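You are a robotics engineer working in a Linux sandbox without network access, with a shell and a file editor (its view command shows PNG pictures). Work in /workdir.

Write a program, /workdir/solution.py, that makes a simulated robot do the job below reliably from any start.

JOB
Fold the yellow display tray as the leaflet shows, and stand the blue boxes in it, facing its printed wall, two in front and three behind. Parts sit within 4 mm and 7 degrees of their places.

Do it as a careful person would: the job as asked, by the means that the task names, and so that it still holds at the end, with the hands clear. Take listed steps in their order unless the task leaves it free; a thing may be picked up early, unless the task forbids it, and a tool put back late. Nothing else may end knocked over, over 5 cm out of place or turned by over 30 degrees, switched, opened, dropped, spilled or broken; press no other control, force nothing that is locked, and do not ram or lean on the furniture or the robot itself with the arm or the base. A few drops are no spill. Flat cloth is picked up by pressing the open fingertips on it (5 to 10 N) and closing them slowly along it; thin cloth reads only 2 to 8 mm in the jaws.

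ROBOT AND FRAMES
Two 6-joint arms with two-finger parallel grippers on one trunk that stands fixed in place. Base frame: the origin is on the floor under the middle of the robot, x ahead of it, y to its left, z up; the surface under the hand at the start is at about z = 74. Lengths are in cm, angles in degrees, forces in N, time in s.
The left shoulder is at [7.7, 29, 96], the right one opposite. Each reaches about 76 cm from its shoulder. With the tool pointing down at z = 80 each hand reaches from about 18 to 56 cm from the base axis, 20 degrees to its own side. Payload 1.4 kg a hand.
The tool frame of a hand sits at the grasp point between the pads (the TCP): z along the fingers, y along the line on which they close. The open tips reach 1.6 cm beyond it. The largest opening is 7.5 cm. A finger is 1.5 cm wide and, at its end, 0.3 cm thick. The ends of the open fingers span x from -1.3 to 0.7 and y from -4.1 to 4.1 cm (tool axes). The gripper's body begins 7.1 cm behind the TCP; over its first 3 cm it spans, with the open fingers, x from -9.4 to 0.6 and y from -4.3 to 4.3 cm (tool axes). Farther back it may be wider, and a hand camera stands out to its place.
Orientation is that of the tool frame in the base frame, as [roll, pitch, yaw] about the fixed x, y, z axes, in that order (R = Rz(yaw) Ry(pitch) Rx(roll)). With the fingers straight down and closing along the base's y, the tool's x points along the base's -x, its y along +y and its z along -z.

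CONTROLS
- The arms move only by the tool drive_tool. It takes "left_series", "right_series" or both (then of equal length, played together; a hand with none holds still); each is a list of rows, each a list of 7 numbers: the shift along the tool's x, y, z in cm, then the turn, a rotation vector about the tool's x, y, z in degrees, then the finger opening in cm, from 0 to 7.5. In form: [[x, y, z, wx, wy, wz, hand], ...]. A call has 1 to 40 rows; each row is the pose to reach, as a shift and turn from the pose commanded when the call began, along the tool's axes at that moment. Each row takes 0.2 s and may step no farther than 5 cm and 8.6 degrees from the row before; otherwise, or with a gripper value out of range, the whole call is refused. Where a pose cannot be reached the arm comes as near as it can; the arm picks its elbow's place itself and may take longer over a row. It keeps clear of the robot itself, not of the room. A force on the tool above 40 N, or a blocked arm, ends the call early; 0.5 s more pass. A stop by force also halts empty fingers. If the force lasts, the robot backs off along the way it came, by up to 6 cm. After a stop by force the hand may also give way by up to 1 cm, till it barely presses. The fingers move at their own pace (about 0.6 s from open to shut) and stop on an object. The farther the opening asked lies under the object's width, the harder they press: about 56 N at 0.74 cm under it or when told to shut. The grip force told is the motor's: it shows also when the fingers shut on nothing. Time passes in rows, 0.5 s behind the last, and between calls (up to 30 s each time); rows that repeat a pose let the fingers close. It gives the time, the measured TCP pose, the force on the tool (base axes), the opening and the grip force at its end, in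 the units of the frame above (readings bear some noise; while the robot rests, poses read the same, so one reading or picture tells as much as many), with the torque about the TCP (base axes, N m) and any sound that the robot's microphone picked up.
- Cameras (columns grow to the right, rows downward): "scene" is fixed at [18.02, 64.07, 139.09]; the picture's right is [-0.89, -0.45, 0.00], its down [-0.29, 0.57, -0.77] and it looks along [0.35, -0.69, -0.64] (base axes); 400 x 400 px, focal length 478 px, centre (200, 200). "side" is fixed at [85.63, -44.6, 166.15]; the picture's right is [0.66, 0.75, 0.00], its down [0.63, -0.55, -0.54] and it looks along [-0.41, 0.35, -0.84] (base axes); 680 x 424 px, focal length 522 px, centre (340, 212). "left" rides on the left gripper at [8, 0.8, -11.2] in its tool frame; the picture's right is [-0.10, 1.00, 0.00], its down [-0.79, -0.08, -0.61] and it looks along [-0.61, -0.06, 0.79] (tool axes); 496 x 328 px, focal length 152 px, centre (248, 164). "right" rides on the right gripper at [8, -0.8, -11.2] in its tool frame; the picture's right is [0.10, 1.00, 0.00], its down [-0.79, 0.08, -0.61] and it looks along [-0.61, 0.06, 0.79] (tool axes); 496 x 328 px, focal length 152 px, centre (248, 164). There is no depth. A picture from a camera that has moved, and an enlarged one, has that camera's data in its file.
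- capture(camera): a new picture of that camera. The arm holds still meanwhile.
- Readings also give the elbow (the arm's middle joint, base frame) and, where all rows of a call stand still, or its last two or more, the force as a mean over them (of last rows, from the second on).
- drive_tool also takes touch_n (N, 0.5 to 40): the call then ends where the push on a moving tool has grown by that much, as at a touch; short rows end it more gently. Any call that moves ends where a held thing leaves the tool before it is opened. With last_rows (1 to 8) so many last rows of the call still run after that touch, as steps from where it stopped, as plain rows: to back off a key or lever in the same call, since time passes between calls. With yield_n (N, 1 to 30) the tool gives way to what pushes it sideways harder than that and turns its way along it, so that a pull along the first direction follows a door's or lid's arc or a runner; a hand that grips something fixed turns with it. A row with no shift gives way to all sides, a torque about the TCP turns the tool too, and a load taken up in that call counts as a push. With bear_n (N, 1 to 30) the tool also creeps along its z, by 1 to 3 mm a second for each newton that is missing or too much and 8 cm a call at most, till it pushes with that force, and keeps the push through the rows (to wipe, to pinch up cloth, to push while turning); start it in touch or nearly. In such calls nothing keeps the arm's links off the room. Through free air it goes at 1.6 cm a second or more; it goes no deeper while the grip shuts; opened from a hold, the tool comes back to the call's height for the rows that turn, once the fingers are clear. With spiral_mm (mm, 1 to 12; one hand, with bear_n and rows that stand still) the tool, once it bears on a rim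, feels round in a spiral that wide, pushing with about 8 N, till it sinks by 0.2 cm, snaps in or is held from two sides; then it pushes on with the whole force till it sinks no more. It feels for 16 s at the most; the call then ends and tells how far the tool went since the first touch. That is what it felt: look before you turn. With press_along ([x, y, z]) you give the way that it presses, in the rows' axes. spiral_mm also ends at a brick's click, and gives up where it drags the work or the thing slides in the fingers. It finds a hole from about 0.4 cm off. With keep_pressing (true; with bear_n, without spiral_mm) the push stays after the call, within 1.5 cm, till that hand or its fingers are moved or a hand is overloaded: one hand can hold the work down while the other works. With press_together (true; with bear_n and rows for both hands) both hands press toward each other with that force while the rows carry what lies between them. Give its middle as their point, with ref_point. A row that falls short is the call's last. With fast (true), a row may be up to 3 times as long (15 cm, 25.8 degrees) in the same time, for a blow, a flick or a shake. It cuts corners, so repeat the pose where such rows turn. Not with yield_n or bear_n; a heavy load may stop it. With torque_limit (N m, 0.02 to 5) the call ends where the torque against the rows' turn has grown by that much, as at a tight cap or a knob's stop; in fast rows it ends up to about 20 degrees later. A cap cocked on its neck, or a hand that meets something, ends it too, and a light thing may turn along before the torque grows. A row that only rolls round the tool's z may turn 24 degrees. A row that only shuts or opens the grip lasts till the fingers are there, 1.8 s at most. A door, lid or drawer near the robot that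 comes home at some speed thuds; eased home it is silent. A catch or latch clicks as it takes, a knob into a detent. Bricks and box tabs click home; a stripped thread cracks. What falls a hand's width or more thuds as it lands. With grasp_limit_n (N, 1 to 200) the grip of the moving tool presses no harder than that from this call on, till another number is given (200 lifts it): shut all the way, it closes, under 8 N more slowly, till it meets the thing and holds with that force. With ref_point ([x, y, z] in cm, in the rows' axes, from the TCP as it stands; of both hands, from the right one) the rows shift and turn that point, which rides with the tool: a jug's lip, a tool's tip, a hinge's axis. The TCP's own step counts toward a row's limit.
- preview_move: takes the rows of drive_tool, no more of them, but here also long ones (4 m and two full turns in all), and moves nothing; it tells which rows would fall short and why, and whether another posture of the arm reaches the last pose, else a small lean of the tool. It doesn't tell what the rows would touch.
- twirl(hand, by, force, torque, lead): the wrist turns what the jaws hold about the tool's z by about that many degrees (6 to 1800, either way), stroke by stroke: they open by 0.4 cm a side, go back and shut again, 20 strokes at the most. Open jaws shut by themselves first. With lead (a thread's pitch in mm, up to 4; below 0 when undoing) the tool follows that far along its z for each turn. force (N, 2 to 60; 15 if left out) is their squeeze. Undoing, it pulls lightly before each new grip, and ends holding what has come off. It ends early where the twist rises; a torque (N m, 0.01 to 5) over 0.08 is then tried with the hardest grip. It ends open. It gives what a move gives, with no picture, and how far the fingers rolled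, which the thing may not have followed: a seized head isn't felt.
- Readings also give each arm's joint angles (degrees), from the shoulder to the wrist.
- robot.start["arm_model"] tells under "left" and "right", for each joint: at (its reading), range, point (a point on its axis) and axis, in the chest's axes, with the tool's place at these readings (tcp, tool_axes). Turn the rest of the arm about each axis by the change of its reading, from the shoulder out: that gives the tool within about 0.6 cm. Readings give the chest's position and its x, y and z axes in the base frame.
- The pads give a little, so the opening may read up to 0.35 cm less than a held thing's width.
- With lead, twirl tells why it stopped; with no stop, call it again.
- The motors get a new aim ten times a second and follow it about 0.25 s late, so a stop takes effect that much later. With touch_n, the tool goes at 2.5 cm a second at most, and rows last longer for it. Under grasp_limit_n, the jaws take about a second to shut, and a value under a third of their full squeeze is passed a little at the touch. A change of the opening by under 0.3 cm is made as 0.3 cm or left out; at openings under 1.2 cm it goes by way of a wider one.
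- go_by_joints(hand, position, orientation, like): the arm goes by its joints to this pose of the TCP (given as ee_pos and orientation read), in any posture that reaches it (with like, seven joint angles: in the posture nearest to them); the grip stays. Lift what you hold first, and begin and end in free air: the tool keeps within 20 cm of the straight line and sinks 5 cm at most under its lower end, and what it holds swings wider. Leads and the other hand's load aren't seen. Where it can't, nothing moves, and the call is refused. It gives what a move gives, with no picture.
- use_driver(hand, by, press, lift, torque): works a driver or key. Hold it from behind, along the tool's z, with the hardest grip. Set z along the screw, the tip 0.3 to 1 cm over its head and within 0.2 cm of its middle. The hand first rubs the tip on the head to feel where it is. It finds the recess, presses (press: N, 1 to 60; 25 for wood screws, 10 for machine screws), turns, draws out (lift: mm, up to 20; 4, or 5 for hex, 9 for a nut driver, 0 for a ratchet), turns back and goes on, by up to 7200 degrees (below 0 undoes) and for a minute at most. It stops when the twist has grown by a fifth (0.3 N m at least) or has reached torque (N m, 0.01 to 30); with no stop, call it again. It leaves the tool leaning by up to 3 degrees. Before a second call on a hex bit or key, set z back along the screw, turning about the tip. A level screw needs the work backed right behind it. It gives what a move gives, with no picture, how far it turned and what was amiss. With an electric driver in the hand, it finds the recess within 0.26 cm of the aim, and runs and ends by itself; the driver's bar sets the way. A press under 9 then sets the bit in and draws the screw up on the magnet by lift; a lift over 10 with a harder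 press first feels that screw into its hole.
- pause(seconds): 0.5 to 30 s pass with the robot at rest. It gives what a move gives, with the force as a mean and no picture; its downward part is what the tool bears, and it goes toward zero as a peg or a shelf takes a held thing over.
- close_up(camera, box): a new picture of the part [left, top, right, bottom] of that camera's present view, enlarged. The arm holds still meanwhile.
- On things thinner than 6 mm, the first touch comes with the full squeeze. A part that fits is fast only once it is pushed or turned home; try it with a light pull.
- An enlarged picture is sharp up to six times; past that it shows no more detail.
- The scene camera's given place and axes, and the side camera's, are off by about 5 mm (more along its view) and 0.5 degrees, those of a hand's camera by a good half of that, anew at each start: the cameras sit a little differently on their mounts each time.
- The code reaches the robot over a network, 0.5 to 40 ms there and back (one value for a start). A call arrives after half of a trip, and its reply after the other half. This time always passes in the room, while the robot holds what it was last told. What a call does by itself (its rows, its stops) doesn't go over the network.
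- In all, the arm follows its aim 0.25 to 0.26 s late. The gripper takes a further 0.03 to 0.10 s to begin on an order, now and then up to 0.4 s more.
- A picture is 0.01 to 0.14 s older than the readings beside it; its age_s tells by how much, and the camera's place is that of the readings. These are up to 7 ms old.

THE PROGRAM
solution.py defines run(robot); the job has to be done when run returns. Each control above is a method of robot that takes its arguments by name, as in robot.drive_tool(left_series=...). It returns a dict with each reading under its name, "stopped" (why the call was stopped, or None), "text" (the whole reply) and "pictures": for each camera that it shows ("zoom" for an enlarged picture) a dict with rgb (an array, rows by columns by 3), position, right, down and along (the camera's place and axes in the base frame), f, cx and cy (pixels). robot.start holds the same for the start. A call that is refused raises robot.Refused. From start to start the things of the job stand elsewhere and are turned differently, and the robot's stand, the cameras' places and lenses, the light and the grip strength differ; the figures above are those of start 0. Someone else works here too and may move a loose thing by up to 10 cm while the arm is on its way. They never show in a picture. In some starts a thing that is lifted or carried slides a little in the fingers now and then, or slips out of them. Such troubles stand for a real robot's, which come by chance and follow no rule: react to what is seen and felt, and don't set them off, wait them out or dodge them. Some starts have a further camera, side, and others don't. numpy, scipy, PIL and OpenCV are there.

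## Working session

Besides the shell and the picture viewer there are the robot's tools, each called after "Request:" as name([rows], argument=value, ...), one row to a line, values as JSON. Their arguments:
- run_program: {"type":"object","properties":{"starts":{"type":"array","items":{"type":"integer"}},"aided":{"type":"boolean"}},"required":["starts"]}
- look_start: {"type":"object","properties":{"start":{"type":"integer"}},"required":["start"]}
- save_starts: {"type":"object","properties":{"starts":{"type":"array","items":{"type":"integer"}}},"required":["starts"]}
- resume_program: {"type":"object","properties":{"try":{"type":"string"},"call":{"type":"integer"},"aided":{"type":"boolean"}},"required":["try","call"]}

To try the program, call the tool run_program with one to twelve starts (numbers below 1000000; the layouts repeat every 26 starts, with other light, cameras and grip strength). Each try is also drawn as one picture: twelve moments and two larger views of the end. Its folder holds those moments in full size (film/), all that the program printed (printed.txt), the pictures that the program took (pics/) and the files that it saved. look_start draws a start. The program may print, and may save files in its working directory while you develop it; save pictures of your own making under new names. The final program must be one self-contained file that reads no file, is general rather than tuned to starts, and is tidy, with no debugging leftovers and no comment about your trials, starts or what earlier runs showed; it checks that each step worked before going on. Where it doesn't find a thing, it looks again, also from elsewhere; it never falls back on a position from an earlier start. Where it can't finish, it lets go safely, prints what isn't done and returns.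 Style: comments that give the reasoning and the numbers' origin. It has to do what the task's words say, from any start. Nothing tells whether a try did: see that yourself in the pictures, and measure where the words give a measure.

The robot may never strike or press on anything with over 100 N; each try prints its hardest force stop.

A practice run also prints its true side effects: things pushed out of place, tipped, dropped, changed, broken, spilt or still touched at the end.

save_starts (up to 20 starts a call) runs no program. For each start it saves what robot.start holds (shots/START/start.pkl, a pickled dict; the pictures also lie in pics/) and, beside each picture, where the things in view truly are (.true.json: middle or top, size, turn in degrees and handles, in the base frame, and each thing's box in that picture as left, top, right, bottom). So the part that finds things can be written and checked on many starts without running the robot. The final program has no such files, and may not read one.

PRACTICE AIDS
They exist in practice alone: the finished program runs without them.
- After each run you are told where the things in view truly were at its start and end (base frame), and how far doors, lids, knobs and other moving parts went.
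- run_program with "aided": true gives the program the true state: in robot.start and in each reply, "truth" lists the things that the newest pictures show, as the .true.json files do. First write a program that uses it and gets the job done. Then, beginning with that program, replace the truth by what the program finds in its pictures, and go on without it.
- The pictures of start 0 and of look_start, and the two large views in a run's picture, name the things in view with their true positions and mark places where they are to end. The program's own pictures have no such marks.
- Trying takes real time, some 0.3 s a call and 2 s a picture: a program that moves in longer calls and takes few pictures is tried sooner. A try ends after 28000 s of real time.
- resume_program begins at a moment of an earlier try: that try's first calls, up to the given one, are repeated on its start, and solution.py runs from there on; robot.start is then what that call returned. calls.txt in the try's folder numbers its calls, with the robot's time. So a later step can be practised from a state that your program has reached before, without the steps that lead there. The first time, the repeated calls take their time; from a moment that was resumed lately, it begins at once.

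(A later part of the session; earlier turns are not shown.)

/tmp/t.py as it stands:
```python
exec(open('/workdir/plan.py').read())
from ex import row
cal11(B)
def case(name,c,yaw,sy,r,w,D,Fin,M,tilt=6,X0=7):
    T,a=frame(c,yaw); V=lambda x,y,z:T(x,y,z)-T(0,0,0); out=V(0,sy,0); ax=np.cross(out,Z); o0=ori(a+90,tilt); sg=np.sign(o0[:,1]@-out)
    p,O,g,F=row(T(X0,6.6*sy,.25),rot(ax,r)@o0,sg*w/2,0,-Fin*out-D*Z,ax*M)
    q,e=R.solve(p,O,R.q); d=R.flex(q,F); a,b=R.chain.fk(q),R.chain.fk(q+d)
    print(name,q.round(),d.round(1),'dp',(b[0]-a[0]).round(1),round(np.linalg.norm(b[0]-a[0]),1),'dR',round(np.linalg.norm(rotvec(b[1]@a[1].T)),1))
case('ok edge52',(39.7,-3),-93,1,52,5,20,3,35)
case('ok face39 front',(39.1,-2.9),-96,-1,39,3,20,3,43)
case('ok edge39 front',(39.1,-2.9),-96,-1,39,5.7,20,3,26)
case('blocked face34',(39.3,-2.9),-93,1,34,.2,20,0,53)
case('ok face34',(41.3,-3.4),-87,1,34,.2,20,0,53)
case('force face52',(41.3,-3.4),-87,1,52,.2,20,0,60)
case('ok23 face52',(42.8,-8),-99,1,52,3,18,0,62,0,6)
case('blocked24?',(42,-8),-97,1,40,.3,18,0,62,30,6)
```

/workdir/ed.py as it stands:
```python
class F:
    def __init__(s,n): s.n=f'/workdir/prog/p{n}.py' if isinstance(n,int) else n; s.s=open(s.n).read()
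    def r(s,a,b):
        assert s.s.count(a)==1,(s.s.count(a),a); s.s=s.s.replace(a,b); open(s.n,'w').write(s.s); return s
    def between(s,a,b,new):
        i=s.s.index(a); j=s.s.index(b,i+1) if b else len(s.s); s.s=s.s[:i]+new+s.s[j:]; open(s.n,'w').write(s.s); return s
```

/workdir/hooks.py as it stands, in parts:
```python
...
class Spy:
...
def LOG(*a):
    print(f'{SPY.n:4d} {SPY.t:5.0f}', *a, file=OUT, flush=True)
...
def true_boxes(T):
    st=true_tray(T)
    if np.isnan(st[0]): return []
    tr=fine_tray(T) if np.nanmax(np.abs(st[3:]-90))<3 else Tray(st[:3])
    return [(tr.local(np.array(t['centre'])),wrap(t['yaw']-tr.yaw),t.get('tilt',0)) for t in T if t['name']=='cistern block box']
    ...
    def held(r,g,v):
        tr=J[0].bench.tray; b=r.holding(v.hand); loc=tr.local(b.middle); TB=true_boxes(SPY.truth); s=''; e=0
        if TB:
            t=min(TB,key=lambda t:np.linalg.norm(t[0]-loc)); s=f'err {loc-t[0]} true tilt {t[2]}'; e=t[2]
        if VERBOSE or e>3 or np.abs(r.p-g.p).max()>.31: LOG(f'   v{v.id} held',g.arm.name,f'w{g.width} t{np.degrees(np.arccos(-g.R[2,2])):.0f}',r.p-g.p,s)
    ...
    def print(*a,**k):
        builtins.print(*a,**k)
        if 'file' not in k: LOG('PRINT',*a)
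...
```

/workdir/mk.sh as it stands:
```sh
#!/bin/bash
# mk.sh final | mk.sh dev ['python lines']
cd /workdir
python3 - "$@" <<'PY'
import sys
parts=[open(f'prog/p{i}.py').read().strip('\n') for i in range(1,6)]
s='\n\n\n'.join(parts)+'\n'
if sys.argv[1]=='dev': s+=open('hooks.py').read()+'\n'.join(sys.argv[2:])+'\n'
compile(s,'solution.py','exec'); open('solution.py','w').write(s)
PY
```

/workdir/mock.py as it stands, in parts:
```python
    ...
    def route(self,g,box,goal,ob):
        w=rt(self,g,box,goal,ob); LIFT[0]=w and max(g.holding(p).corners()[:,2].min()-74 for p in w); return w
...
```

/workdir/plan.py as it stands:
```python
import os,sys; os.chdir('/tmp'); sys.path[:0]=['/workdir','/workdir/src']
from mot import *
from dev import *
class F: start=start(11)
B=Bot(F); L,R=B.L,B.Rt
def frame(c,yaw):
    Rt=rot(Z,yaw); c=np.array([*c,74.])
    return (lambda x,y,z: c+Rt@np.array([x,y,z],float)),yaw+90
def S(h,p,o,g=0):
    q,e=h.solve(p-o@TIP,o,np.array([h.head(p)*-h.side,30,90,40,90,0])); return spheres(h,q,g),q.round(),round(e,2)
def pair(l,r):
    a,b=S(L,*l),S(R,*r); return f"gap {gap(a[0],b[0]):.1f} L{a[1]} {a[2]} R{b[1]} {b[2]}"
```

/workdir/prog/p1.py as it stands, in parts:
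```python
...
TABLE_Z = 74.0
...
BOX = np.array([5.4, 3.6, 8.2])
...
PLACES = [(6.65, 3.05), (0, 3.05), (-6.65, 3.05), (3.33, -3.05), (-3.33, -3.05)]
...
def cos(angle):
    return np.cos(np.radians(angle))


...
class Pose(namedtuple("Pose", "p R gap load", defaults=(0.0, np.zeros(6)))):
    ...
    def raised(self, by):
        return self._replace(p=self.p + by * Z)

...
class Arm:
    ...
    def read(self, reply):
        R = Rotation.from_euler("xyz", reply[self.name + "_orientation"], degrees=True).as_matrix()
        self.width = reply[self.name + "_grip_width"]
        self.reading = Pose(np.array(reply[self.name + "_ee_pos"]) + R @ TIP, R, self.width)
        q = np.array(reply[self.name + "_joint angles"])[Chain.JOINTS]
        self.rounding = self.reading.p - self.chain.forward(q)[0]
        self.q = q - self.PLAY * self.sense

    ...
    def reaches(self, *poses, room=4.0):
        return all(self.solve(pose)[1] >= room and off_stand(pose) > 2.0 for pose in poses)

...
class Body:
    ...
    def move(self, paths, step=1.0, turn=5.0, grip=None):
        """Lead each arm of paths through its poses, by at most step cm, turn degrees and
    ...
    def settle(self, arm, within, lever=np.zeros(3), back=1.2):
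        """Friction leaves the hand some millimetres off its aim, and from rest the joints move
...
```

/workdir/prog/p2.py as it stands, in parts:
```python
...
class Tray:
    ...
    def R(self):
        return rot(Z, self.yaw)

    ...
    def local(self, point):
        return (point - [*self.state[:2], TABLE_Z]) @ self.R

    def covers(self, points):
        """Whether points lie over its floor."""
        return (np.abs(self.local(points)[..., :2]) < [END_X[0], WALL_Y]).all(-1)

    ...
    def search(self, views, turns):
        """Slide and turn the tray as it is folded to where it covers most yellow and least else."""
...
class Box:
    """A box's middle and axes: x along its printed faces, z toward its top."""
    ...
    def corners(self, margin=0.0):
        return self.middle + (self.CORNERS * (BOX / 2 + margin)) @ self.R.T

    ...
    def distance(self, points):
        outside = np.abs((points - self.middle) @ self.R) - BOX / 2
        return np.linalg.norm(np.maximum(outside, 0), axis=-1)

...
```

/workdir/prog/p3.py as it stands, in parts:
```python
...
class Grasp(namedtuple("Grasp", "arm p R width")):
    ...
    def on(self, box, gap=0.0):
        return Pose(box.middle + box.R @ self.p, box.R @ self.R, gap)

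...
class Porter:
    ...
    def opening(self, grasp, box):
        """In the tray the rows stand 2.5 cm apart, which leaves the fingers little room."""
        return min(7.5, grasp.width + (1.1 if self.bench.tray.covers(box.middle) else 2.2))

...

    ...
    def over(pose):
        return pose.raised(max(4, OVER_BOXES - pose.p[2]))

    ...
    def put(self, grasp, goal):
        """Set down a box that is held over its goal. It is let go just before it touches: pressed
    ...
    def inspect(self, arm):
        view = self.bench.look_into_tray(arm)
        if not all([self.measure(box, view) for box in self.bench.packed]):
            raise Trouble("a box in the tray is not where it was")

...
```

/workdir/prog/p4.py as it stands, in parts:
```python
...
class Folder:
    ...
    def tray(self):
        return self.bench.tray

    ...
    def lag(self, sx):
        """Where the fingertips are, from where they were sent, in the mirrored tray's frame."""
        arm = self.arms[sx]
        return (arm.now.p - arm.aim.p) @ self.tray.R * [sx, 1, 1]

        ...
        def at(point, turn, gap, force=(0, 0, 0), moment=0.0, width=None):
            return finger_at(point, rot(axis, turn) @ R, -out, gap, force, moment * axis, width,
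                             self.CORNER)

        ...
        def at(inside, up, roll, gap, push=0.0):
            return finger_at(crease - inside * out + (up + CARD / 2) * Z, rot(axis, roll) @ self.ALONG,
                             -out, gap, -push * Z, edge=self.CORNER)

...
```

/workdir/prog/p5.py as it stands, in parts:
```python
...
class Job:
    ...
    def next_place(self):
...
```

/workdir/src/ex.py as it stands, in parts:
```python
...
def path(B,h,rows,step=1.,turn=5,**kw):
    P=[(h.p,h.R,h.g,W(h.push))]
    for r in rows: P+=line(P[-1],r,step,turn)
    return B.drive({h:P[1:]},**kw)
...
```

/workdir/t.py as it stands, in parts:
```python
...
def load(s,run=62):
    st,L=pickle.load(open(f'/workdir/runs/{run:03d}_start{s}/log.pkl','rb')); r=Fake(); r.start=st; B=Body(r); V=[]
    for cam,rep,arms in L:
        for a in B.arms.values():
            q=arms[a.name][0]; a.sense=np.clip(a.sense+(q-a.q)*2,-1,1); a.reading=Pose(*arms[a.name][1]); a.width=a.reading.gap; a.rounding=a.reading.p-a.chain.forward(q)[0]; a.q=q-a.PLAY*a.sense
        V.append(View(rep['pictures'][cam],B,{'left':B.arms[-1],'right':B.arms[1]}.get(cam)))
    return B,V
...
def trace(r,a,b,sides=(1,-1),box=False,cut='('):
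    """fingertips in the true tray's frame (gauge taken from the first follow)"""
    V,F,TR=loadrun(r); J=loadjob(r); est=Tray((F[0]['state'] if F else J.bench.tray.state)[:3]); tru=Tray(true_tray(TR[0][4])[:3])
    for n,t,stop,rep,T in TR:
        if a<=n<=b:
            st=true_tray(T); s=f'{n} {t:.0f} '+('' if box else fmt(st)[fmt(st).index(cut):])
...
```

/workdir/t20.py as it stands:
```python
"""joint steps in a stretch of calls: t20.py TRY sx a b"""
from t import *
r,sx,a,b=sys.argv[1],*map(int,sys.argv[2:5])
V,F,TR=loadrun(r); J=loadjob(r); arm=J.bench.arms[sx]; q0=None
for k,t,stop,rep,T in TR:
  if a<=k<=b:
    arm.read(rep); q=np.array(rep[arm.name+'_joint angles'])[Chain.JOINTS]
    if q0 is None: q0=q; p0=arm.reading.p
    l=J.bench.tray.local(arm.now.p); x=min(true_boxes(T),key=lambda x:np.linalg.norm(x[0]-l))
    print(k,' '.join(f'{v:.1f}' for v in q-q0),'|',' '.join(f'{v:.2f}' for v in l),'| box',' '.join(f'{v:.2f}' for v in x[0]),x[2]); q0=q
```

```bash
cd /workdir && export OMP_NUM_THREADS=1 OPENBLAS_NUM_THREADS=1 && cat > /tmp/e2.py <<'E'
import sys; sys.path.insert(0,'/workdir')
from ed import F
F(2).r('''found.share < 0.55:
            return False''','''found.share < (0.4 if self.closed else 0.55):  # its rim is ragged
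            return False''')
f=F(3)
f.r('''    WEIGHT = 1.1  # N
''','''    WEIGHT = 1.1  # N
    # A carried box's distance from other things, and the room left for it to slide down in the
    # fingers: as wanted, and as the least that will do where the arm cannot go so high.
    ROOMS = ((1.4, 1.4), (1.2, 0))
''')
f.r('''    @staticmethod
    def has_room(''','''    def fits(self, grasp, box, obstacles):
        """Whether the open hand has room at a box. Between boxes in the tray the fingers' thin
        ends will do, which take 1.1 cm less a side: a neighbour just leans away for a moment."""
        spare = 2.2 * (box.standing and self.bench.tray.covers(box.middle))
        pose = grasp.on(box, self.opening(grasp, box) - spare)
        return self.has_room(grasp.arm, pose, obstacles) and grasp.arm.reaches(self.over(pose))

    @staticmethod
    def has_room(''')
f.r('''                pose = grasp.on(box, self.opening(grasp, box))
                if self.has_room(arm, pose, obstacles) and arm.reaches(self.over(pose)):
''','''                if self.fits(grasp, box, obstacles):
''')
f.r('''    def route(self, grasp, box, goal, obstacles):''','''    def route(self, grasp, box, goal, obstacles, rooms=ROOMS):''')
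f.r('''        if not (self.has_room(arm, grasp.on(goal, self.opening(grasp, goal)), obstacles)
                and arm.reaches(self.over(end))):
''','''        if not self.fits(grasp, goal, obstacles) or goal.distance(obstacles).min() < 0.4:
''')
f.between('''        # Where the arm can, leave room''','''            lifts = sum(room)''','''        # Go no higher than it takes to pass over the table, a wall or a box: one that slips out
        # low stays upright. A box that is nearly in its place is barely lifted.
        nudge = np.abs(goal.corners() - box.corners()).max() < 2
        for room in ((0, 0.5),) * int(nudge) + rooms:
''')
f.r('''            return (held.distance(obstacles + slide * Z).min() > margin
                    and held.corners()[:, 2].min() > TABLE_Z + 0.5 and self.has_room(arm, pose, obstacles))
''','''            return (held.distance(obstacles + slide * Z).min() >= margin
                    and held.corners()[:, 2].min() > TABLE_Z + 0.5 and self.has_room(arm, pose, obstacles))
''')
f.between('''            for grasp in grasps:
                slim''','''        return None

    def spots''','''            inside = self.bench.tray.covers(goal.middle)
            for room, grasp in itertools.product(self.ROOMS, grasps):
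                slim = grasp.width == BOX[1] and -grasp.R[2, 2] > cos(35)  # as the tray needs it
                if (slim or not inside) and self.route(grasp, box, goal, obstacles, (room,)):
                    return grasp, goal
''')
f=F(5)
f.between('    def next_place(self):','    def fill_next','''    def next_place(self):
        """The place whose box is farthest askew, else the first empty one in the leaflet's order.
        Part of what is allowed is kept as a margin for the measurement. It shrinks as a box is set
        down again and again, and once a box has passed, so that noise does not call it back."""
        wanting = {}
        for index in range(len(PLACES)):
            box = min(self.bench.boxes, key=lambda box: self.misfit(box, index))
            misfit = self.misfit(box, index)
            if misfit > {1: 0.5, 2: 0.55, 3: 0.65}.get(box.placings, 0.75):
                wanting[index] = misfit if misfit < 7 else 0  # 7: half the way to the next place
            else:
                box.placings = 0
        return max(wanting, key=wanting.get, default=None)

''')
F('hooks.py').r("if VERBOSE or np.abs(off).max()>2*within: LOG('   settle',within,n,S0[1],'->',off)","if VERBOSE or within<.1 or np.abs(off).max()>2*within: LOG('   settle',arm.name[0],within,n,'->',off@J[0].bench.tray.R)")
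E
python3 /tmp/e2.py; sed -n '/    def distance/,/    def blue_share/p' prog/p2.py; time python3 mock.py 1 5 13 19 | cut -c1-260
```

```text
    def distance(self, points):
        outside = np.abs((points - self.middle) @ self.R) - BOX / 2
        return np.linalg.norm(np.maximum(outside, 0), axis=-1)

    def blue_share(self, view):Traceback (most recent call last):
  File "/workdir/mock.py", line 70, in <module>
    if s[0]!='-': dry(int(s))
                  ~~~^^^^^^^^
  File "/workdir/mock.py", line 63, in dry
    try: J.run()
         ~~~~~^^
  File "/workdir/prog/p5.py", line 111, in run
    self.fold()
    ~~~~~~~~~^^
  File "/workdir/prog/p5.py", line 60, in fold
    self.until("creasing an end flap", lambda: folder.flap_height(sx) > 1.45,
    ~~~~~~~~~~^^^^^^^^^^^^^^^^^^^^^^^^^^^^^^^^^^^^^^^^^^^^^^^^^^^^^^^^^^^^^^^
               with_room(folder.bend_flap, sx), 8)
               ^^^^^^^^^^^^^^^^^^^^^^^^^^^^^^^^^^^
  File "/workdir/prog/p5.py", line 46, in until
    step()
    ~~~~^^
  File "/workdir/prog/p5.py", line 57, in <lambda>
    return lambda: (folder.make_room(), step(*sides))
                    ~~~~~~~~~~~~~~~~^^
  File "/workdir/prog/p4.py", line 114, in make_room
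    self.slide_home()
    ~~~~~~~~~~~~~~~^^
  File "/workdir/mock.py", line 38, in g
    cur[0]=name+str(a); x=f(self,*a); effect(b.tray.state,*a); return x
                          ~^^^^^^^^^
  File "/workdir/prog/p4.py", line 124, in slide_home
    self.porter.clear(distance_map(swept) < 1.5)
    ~~~~~~~~~~~~~~~~~^^^^^^^^^^^^^^^^^^^^^^^^^^^
  File "/workdir/prog/p3.py", line 416, in clear
    self.set_aside(max(boxes, key=lambda box: (bool(self.grasps(box, self.obstacles(box))),
    ~~~~~~~~~~~~~~^^^^^^^^^^^^^^^^^^^^^^^^^^^^^^^^^^^^^^^^^^^^^^^^^^^^^^^^^^^^^^^^^^^^^^^^^
                                               box.middle[0])), keep_out)
                                               ^^^^^^^^^^^^^^^^^^^^^^^^^^
  File "/workdir/prog/p3.py", line 406, in set_aside
    if not (self.carry(box, lambda: self.waiting_places(box, keep_out))
            ~~~~~~~~~~^^^^^^^^^^^^^^^^^^^^^^^^^^^^^^^^^^^^^^^^^^^^^^^^^
  File "/workdir/mock.py", line 52, in carry
    cur[0]='carry'; a=box.middle.copy(); x=car(self,box,goals)
                                           ~~~^^^^^^^^^^^^^^^^
  File "/workdir/prog/p3.py", line 326, in carry
    plan = self.approach(box, goals)
  File "/workdir/prog/p3.py", line 305, in approach
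    plan = self.plan(box, goals())
  File "/workdir/prog/p3.py", line 249, in plan
    if (slim or not inside) and self.route(grasp, box, goal, obstacles, (room,)):
                                ~~~~~~~~~~^^^^^^^^^^^^^^^^^^^^^^^^^^^^^^^^^^^^^^
TypeError: dry.<locals>.route() takes 5 positional arguments but 6 were given

real	0m0.751s
user	0m0.546s
sys	0m0.088s
```

```bash
cd /workdir && export OMP_NUM_THREADS=1 OPENBLAS_NUM_THREADS=1 && sed -n 51,70p mock.py | cut -c1-220; python3 - <<'E'
import sys; sys.path.insert(0,'/workdir')
from ed import F
F(3).r('''        top = arm.aim.p[2] - pose.p[2]
        for height, within in ((top - 0.2, 0.3), (min(top - 0.2, 0.9), 0.15), (0.25, 0.08)):
''','''        for height, within in ((arm.aim.p[2] - pose.p[2] - 0.2, 0.35), (0.25, 0.08)):
''')
E
```

```text
    def carry(self,box,goals):
        cur[0]='carry'; a=box.middle.copy(); x=car(self,box,goals)
        if x:
            arm=min(b.arms.values(),key=lambda m:np.linalg.norm(m.aim.p-box.middle))
            log.append(f'{arm.name[0]}{np.degrees(np.arccos(min(1,-arm.aim.R[2,2]))):.0f}({a[0]:.0f},{a[1]:.0f})>'+('T' if box in b.packed else f'({box.middle[0]:.0f},{box.middle[1]:.0f})')+('' if box.standing else 'L')+
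        return x
    rt=ORIG.setdefault('rt',Porter.route)
    def route(self,g,box,goal,ob):
        w=rt(self,g,box,goal,ob); LIFT[0]=w and max(g.holding(p).corners()[:,2].min()-74 for p in w); return w
    Porter.route=route
    Porter.carry=carry; t.print=lambda *a:log.append('!'+cur[0]+' '+str(a[0]).split(': ')[-1][:40])
    t0=time.time()
    try: J.run()
    except Trouble as e: log.append('FAIL '+str(e))
    out=[x for i,x in enumerate(log) if x not in log[max(0,i-1):i]]
    print(s,f'{time.time()-t0:.0f}s {rows_n[0]*.2:.0f}s',*[f'{k} {v[0]} {v[1]}' for k,v in worst.items() if v[0]<1.5],'|',*out,flush=True)
ORIG={}; LIFT=[0]; DRIFT=np.zeros(3)
if __name__=='__main__':
    for s in sys.argv[1:]:
        if s[0]!='-': dry(int(s))
```

```bash
cd /workdir && export OMP_NUM_THREADS=1 OPENBLAS_NUM_THREADS=1 && grep -c "0.2, 0.35), (0.25, 0.08)" prog/p3.py; sed -i 's/def route(self,g,box,goal,ob):/def route(self,g,box,goal,ob,*a):/; s/w=rt(self,g,box,goal,ob);/w=rt(self,g,box,goal,ob,*a);/' mock.py; (python3 mock.py 1 5 13 > /tmp/m1 2>&1 & python3 mock.py 19 22 24 > /tmp/m2 2>&1; wait); cat /tmp/m1 /tmp/m2 | cut -c1-330
```

```text
1
1 6s 770s | r0(39,-26)>(52,-38)^12 l0(37,23)>(29,30)^3 SLIDE l0(50,31)>(20,32)^12 r0(48,-29)>(44,-44)^12 END r30(60,-25)>(53,-26)^3 r0(53,-26)>T^9 l0(29,30)>T^12 l0(20,32)>T^12 r0(52,-38)>T^12 r0(44,-44)>T^12
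5 6s 739s | r0(41,-28)>(41,-44)^3 SLIDE l0(49,30)>(56,28)^3 END r0(51,-32)>T^9 l0(56,28)>T^12 l42(70,24)>(53,26)^3 l0(53,26)>T^12 r42(67,-24)>(53,-26)^3 r0(53,-26)>T^12 r0(41,-44)>T^12
13 5s 723s | r0(28,-25)>(28,-42)^3 SLIDE l0(42,30)>(29,30)^3 r0(42,-29)>(52,-38)^3 END r0(55,-28)>T^9 l0(29,30)>T^12 l0(57,32)>T^12 r0(52,-38)>T^12 r0(28,-42)>T^12
19 6s 732s | l15(52,31)>(58,30)^3 r0(30,-21)>(24,-32)^3 SLIDE l0(36,30)>(29,30)^3 END r0(52,-30)>T^9 r15(59,-28)>(53,-28)^3 r0(53,-28)>T^12 l0(29,30)>T^12 r0(24,-32)>T^9 l0(58,30)>T^12
22 6s 763s | r0(46,-25)>(53,-34)^3 r0(38,-21)>(38,-44)^3 l0(35,24)>(29,30)^3 SLIDE END r30(59,-26)>(53,-24)^3 r0(53,-24)>T^9 l0(29,30)>T^12 l30(62,32)>(53,31)^3 l0(53,31)>T^12 r0(53,-34)>T^12 r0(38,-44)>T^12
24 6s 749s | r0(40,-26)>(52,-40)^12 SLIDE r0(47,-31)>(54,-32)^3 l0(40,34)>(29,32)^3 END r0(54,-32)>T^9 r30(64,-23)>(53,-24)^3 r0(53,-24)>T^12 l0(29,32)>T^12 r0(52,-40)>T^12 l0(56,34)>T^12
```

```bash
cd /workdir && python3 lg.py 076_start16 f n | grep -o "C@.*"; grep -E "^ *(39[0-9]|4[0-2][0-9]) " runs/076_start16*/out.txt | cut -c1-120; ./mk.sh dev 'RESUME=("076_start16",423)'
```

```text
C@364:93 P@384? C@398:92 P@409? C@423:52? C@435:54? C@447:54? | at ['447', '876']
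 398   778    v75 see  (36.1 -1.1 -96.2) W 91 88 E 85 84 84 84 R 51 75 28 L 0 0 20 | d [-1.   0.8  1.8]
 398   778        true (37.1 -1.9 -98.0) W 87 87 E - - 84 84 R 51 48 64 L 0 0 20
 398   778 close_end 1
 409   803    v77 see  (36.1 -1.2 -96.6) W 91 88 E 85 84 84 84 R 92 75 105 L 0 0 20 | d [-0.9  0.8  1.4]
 409   803 press_home 1
 423   822    v79 see  (36.1 -1.2 -96.6) W 91 88 E 85 84 84 84 R 51 75 42 L 0 0 20 | d [-0.9  0.8  1.4]
 423   822        true (37.0 -2.0 -98.0) W 87 88 E - - 84 84 R 51 49 64 L 1 0 20
 423   822 close_end 1
```

Request:
resume_program(try="076_start16", call=423, aided=true)

```text
start 16: the program ran to its end; ended at 1195 s after 208 calls; force stops 0; side effects: none; picture: runs/079_start16/film.png
truly, at the start (base frame, cm): yellow display tray middle [46.8, 4.9, 74.1], turned -76.0 degrees; cistern block box middle [48.3, 34.7, 78.1], turned -64.0 degrees; cistern block box middle [64.0, 28.7, 78.1], turned -110.0 degrees; cistern block box middle [39.4, -27.6, 78.1], turned -92.0 degrees; cistern block box middle [37.1, -17.3, 78.1], turned -60.0 degrees; cistern block box middle [47.8, -32.5, 78.1], turned 109.0 degrees; yellow display tray left inner wall middle [41.9, 24.2, 74.1], turned to 0.0 degrees (shut 90.0, open 0.0); yellow display tray left wall top middle [42.7, 21.3, 74.1], turned to 0.0 degrees (shut 90.0, open 0.0); yellow display tray left front ear middle [34.2, 16.2, 74.1], turned to 0.0 degrees (shut 90.0, open 0.0); yellow display tray right inner wall middle [51.7, -14.4, 74.1], turned to 0.0 degrees (shut 90.0, open 0.0); yellow display tray right front ear middle [41.2, -11.1, 74.1], turned to 0.0 degrees (shut 90.0, open 0.0); yellow display tray left outer wall middle [43.4, 18.5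, 74.1], turned to 0.0 degrees (shut 90.0, open 0.0)
truly, at the end (base frame, cm): yellow display tray middle [36.9, -2.0, 74.1], turned -98.0 degrees; cistern block box middle [39.9, -2.4, 78.4], turned -98.0 degrees; cistern block box middle [40.8, 4.2, 78.4], turned -98.0 degrees; cistern block box middle [34.3, 1.6, 78.4], turned -98.0 degrees; cistern block box middle [33.5, -4.9, 78.4], turned -98.0 degrees; cistern block box middle [39.0, -9.0, 78.4], turned -98.0 degrees; yellow display tray right wall top middle [35.4, -12.9, 79.5], turned to 83.8 degrees (shut 90.0, open 0.0); yellow display tray right outer wall middle [35.3, -13.2, 76.8], turned to 89.5 degrees (shut 90.0, open 0.0); yellow display tray right front ear middle [31.6, -12.4, 76.7], turned to 89.6 degrees (shut 90.0, open 0.0); yellow display tray right inner wall middle [35.4, -12.5, 76.9], turned to 95.4 degrees (shut 90.0, open 0.0); yellow display tray right back ear middle [39.2, -13.4, 76.7], turned to 89.6 degrees (shut 90.0, open 0.0); yellow display tray left wall top middle [38.5, 8.9, 79.5], turned to 89.8 degrees (shut 90.0, open 0.0); yellow display tray left front ear middle [34.7, 9.5, 76.7], turned to 89.6 degrees (shut 90.0, open 0.0); yellow display tray left outer wall middle [38.5, 9.2, 76.8], turned to 89.5 degrees (shut 90.0, open 0.0); yellow display tray left inner wall middle [38.4, 8.5, 76.8], turned to 89.4 degrees (shut 90.0, open 0.0); yellow display tray front wall middle [30.1, -1.0, 76.8], turned to 89.4 degrees (shut 90.0, open 0.0)
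truly, parts that move: yellow display tray left inner wall turns from 90 (shut) to 0 (open) degrees: 0 at the start, 0 to 106.3 on the way, 89.4 at the end; yellow display tray left wall top turns from 90 (shut) to 0 (open) degrees: 0 at the start, 0 to 97.9 on the way, 89.8 at the end; yellow display tray left front ear turns from 90 (shut) to 0 (open) degrees: 0 at the start, 0 to 90.1 on the way, 89.6 at the end; yellow display tray right inner wall turns from 90 (shut) to 0 (open) degrees: 0 at the start, 0 to 110.1 on the way, 95.4 at the end; yellow display tray right front ear turns from 90 (shut) to 0 (open) degrees: 0 at the start, 0 to 93.1 on the way, 89.6 at the end; yellow display tray left outer wall turns from 90 (shut) to 0 (open) degrees: 0 at the start, 0 to 90.6 on the way, 89.5 at the end; yellow display tray left back ear turns from 90 (shut) to 0 (open) degrees: 84.1 at the start, 83.9 to 90.1 on the way, 89.6 at the end; yellow display tray front wall turns from 90 (shut) to 0 (open) degrees: 89.7 at the start, 86.7 to 89.7 on the way, 89.4 at the end
Done: the tray is locked and the five boxes stand in their places.
```

```bash
cd /workdir && export OMP_NUM_THREADS=1 OPENBLAS_NUM_THREADS=1 && head -12 runs/079_start16/out.txt | cut -c1-120; python3 -c "
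from t import *
trace('079_start16',424,460,sides=(1,),cut='R')
" | sed 's/ L [^|]*|/ |/' | cut -c1-120
cat > bl.py <<'E'
"""box log, one line a carry: bl.py RUN"""
from t import *
import re
for d in sorted(glob.glob(f'runs/{sys.argv[1]}*')):
    VV,F,TR=pickle.load(open(d+'/views.pkl','rb')); L=open(d+'/out.txt').read().split('\n'); print('==',d[5:]); P=np.array(PLACES)
    def errs(n):
        T=[x for x in TR if x[0]<=n][-1][4]; B=[b for b in true_boxes(T) if abs(b[0][0])<11 and abs(b[0][1])<7]
        return {int(np.linalg.norm(P-b[0][:2],axis=1).argmin()):b for b in B}
    last=max([i for i,l in enumerate(L) if 'press_home' in l] or [0]); s=''; seen={}
    for l in L[last:]:
        w=l.split()
        if len(w)<3: continue
        if w[2]=='settle' and w[4]=='0.08': s=f'{w[0]} {w[3]} n{w[5]} '+''.join(l.split('->')[1:])
        elif 'measure True' in l and s:
            m=np.array(re.search(r'True \[(.*?)\]',l)[1].split(),float); i=int(np.linalg.norm(P-m,axis=1).argmin()); t=re.search(r'true \[(.*?)\] (\S+)',l); tt=np.array(t[1].split(),float) if t else m
            if i not in seen or np.abs(seen[i]-tt).max()>(.06 if t else .13): print(s,f'place {i} meas',m-P[i],*(['true',tt-P[i],t[2]] if t else []))
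            seen[i]=tt
        elif w[2]=='carry': s=''
        elif w[2] in('PRINT','STOP','TEXT','END','settle') or w[3:4] in(['held'],['FAIL']) or 'False' in l or 'File' in l: print(' '.join(w)[:130])
E
python3 bl.py 079
```

```text
 423     0 close_end 1
 439   852    heard click, click
 445   863    v1 see  (36.1 -1.2 -96.6) W 91 88 E 85 84 84 84 R 93 75 105 L 0 0 20 | d [-0.8  0.8  1.4]
 445   863 press_home 1
 458   880 close_end -1
 477   920    heard click, click
 483   930    v5 see  (36.1 -0.9 -96.4) W 91 88 E 89 89 84 84 R 89 89 89 L 91 75 105 | d [-0.8  1.1  1.6]
 483   930 press_home -1
 501   956 carry [54.3 -32.0 4.1 y178 r4.2]
 515   979    settle r 0.08 2 -> [-0.04  0.01  0.04]
 519   987    v11 measure True [6.69 3.  ] -0.7 r5.9 true [6.64 3.05] 0.0
 519   987 carry [29.2 32.5 4.1 y6 r5.7]
424 825 R 51 49 64 | [15.9 -0.1 11.3] w7.45 F[0 1 2] 
425 826 R 51 49 64 | [15.9 -0.   5.9] w7.45 F[1 0 2] 
426 831 R 86 63 85 | [9.8 0.1 2.2] w3.40 F[-4 -3  2] 
427 834 R 90 70 110 | [10.8 -0.   2. ] w0.87 F[-2 -1 -5] 
428 836 R 88 66 94 | [10.8  0.2  4. ] w1.60 F[ 0  2 -3] 
429 837 R 88 68 90 | [10.9  0.2  4.2] w1.60 F[ 0  1 -2] 
430 839 R 88 69 87 | [10.9  0.3  4.3] w1.60 F[ 2  4 -2] 
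431 840 R 88 69 86 | [10.9  0.3  4.4] w1.60 F[ 0  2 -2] 
432 842 R 88 69 87 | [11.   0.3  4.4] w1.60 F[ 0  3 -2] 
433 843 R 88 71 90 | [11.1  0.2  4.3] w1.60 F[ 1  4 -2] 
434 845 R 90 71 103 | [11.   0.2  4.4] w0.97 F[-2  0  0] 
435 846 R 90 69 105 | [11.   0.2  4.3] w1.00 F[-1  0 11] 
436 848 R 90 69 105 | [10.9  0.2  4.3] w1.10 F[-2 -1 14] 
437 849 R 90 72 108 | [11.   0.3  4.2] w1.09 F[-1  1 18] 
438 850 R 90 78 102 | [11.   0.3  4.1] w1.21 F[-1  1 18] 
439 852 R 90 80 101 | [11.   0.3  4.1] w1.33 F[-2  0 17] 
440 855 R 90 80 101 | [11.2  0.3  4.3] w1.33 F[-4 -1  0] 
441 858 R 90 79 100 | [12.7 -0.4 12.1] w3.54 F[ 2  1 -2] 
442 860 R 90 79 - | [17.1 -1.3 14.4] w0.00 F[2 2 1] 
444 863 R - 79 100 | [15.3 14.4 14.3] w0.00 F[-5  0 -1] 
446 866 R 90 79 100 | [11.1 -0.  11.3] w1.50 F[0 0 1] 
447 866 R 90 79 100 | [10.9  0.2  9.4] w1.50 F[1 0 2] 
448 868 R 90 79 100 | [10.8  0.1  6.3] w1.50 F[2 0 2] 
449 869 R 90 79 100 | [10.9 -0.1  5.6] w1.50 F[0 0 8] 
450 870 R 90 79 100 | [10.9 -0.1  5.6] w1.50 F[-3 -2  9] 
451 871 R 90 79 100 | [11.  -0.   5.5] w1.50 F[-2  1 14] 
452 872 R 90 84 95 | [11.  -0.   5.4] w1.50 F[-2  1 17] 
453 874 R 90 84 95 | [10.9 -0.1  5.6] w1.50 F[-1 -2  2] 
454 876 R 90 84 95 | [11.  -0.1 11.6] w1.50 F[-3 -2 -1] 
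455 878 R - 84 95 | [15.2 14.2 14.4] w0.00 F[4 2 0] 
457 880 R 90 84 - | [16.8 -1.3 14.3] w0.00 F[2 0 2] 
459 883 R 90 84 95 | [ 5.6 -0.5 11.6] w0.00 F[-3 -1 -1] 
460 884 R 90 84 95 | [ 5.8 -0.6  1.8] w0.00 F[1 1 2] 
== 079_start16
515 r n2  [-0.04  0.01  0.04] place 0 meas [ 0.04 -0.05] true [-0.01  0.  ] 0.0
534 l n4  [ 0.04  0.   -0.04] place 1 meas [0.01 0.05] true [-0.02 -0.02] 0.0
566 l n2  [0.03 0.04 0.01] place 2 meas [-0.06 -0.04] true [-0.03 -0.05] 0.0
586 r n4  [-0.06 -0.05 -0.08] place 3 meas [-0.11 -0.35] true [-0.13 -0.34] 0.0
605 l n3  [-0.06  0.06 -0.01] place 3 meas [-0.02  0.06] true [0.01 0.09] 0.0
626 r n5  [0.22 0.05 0.32] place 4 meas [ 0.13 -0.11] true [ 0.13 -0.03] 0.0
631 1195 PRINT Done: the tray is locked and the five boxes stand in their places.
631 1195 END cpu 8
```

```bash
cd /workdir && export OMP_NUM_THREADS=1 OPENBLAS_NUM_THREADS=1 && python3 t20.py 079_start16 1 619 628; python3 t20.py 079_start16 1 575 588; python3 - <<'E'
import sys; sys.path.insert(0,'/workdir')
from ed import F
F(1).r("lever=np.zeros(3), back=1.2):","lever=np.zeros(3)):").r("aim.raised(back)","aim.raised(1.2)")
f=F(4)
f.r('''        self.body.settle(self.arms[sx], 0.3, back=-1.2)
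''','''        self.move(sx, [at(0, 1.6, up=-self.lag(sx)[2])])
''')
f.r('''for push in (4, 9, 14, 18, 22):''','''for push in (4, 9, 14, 18, 21, 24, 27, 29):''').r("push >= 18 and","push >= 24 and")
f.r('''a little harder each time, till its tabs click. The fingers'
        ends lie across''','''a little harder each time, to seat its tabs. The fingers'
        ends lie across''')
E
```

```text
619 0.0 0.0 0.0 0.0 0.0 0.0 | -3.41 -3.39 16.58 | box -3.60 -3.13 15.80 1
620 0.2 0.0 -1.2 0.8 0.8 0.2 | -3.46 -3.29 17.08 | box -3.61 -3.03 15.50 2
621 0.4 2.9 20.3 -23.4 -0.2 0.5 | -3.71 -3.40 5.99 | box -3.80 -3.16 4.50 3
622 -0.1 0.0 0.0 0.0 0.0 -0.3 | -3.65 -3.31 5.94 | box -3.61 -3.03 4.50 2
623 -0.1 -0.1 0.6 -0.4 -0.2 -0.3 | -3.54 -3.38 5.78 | box -3.50 -3.12 4.40 0
624 0.0 0.1 0.0 0.7 0.3 0.8 | -3.21 -3.50 5.80 | box -3.09 -3.16 4.40 1
625 0.0 0.0 0.0 -1.1 0.1 -0.8 | -3.59 -3.17 5.73 | box -3.44 -2.81 4.40 0
626 0.0 0.0 0.2 0.7 -0.1 0.3 | -3.28 -3.42 5.69 | box -3.20 -3.08 4.40 0
627 0.1 1.2 0.8 -1.6 -0.6 0.1 | -3.27 -3.69 4.40 | box -3.20 -3.08 4.40 0
628 -0.3 -2.5 -8.3 11.4 -0.2 -0.2 | -3.31 -3.59 9.97 | box -3.20 -3.08 4.40 0
575 0.0 0.0 0.0 0.0 0.0 0.0 | 36.47 19.39 9.29 | box 36.74 19.50 4.10 0
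576 0.1 0.5 7.4 -8.3 0.3 0.0 | 36.44 19.51 5.59 | box 36.74 19.50 4.10 0
577 0.1 0.2 -0.1 0.0 0.0 0.3 | 36.42 19.51 5.50 | box 36.74 19.50 4.10 0
578 -0.1 -1.0 -5.7 6.9 0.0 0.0 | 36.42 19.37 8.85 | box 36.74 19.50 7.30 0
579 60.9 -31.2 33.5 -2.8 -1.8 -36.2 | 3.19 -3.61 17.62 | box 3.30 -3.37 16.20 0
581 0.0 -0.1 0.8 -1.5 -0.2 0.0 | 2.89 -3.48 17.29 | box 3.09 -3.30 15.80 1
582 0.5 6.3 15.8 -22.2 0.1 0.4 | 2.83 -3.57 6.35 | box 3.10 -3.40 4.90 1
583 -0.4 1.3 -1.4 0.7 0.2 -0.1 | 2.85 -3.21 6.07 | box 3.05 -3.01 4.60 0
584 0.2 -0.6 1.0 0.0 0.3 -0.1 | 3.23 -3.50 6.12 | box 3.49 -3.25 4.70 0
585 0.0 0.2 -0.4 0.1 -0.4 0.1 | 2.94 -3.49 6.15 | box 3.19 -3.29 4.70 0
586 0.1 0.5 -0.2 -0.1 0.0 0.1 | 2.94 -3.52 5.93 | box 3.19 -3.29 4.50 0
587 0.0 -0.1 0.2 0.1 0.0 0.0 | 3.02 -3.60 5.88 | box 3.20 -3.39 4.40 0
588 -0.2 -3.9 -6.7 11.0 0.0 -0.2 | 3.09 -3.53 11.32 | box 3.20 -3.39 4.40 0
```

```bash
cd /workdir && export OMP_NUM_THREADS=1 OPENBLAS_NUM_THREADS=1 && grep -c "21, 24, 27, 29" prog/p4.py; python3 - <<'E'
import sys; sys.path.insert(0,'/workdir')
from ed import F
F(1).r("[start, start, aim]})","[start, start, aim, aim]})")
f=F(3)
f.r('''        self.bench, self.body = bench, bench.body

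    def obstacles''','''        self.bench, self.body = bench, bench.body
        self.leads = {}  # by arm and place in the tray: how far to aim off, from earlier misses

    def obstacles''')
f.r('''        arm, body = grasp.arm, self.body
''','''        arm, body, tray = grasp.arm, self.body, self.bench.tray
        place = tray.local(goal.middle)
        lead = self.leads.setdefault((arm, *place.round()), np.zeros(3))
''')
f.r('''            self.put(grasp, goal)
''','''            self.put(grasp, Box(goal.middle + tray.R @ lead, goal.R))
''')
f.r('''            self.inspect(arm)
        elif''','''            self.inspect(arm)
            lead[:2] += np.clip((place - tray.local(box.middle))[:2] / 2, -0.2, 0.2)
        elif''')
E
python3 mock.py 17 | cut -c1-250; ./mk.sh dev 'MAXGO=6' 'MAXCARRY=24'
```

```text
1
17 5s 749s | r0(46,-26)>(53,-34)^3 r0(38,-24)>(38,-44)^3 SLIDE l0(40,36)>(29,36)^3 END r30(61,-21)>(53,-23)^3 r0(53,-23)>T^9 r0(53,-34)>T^12 l0(29,36)>T^12 r0(38,-44)>T^12 l0(54,35)>T^12
```

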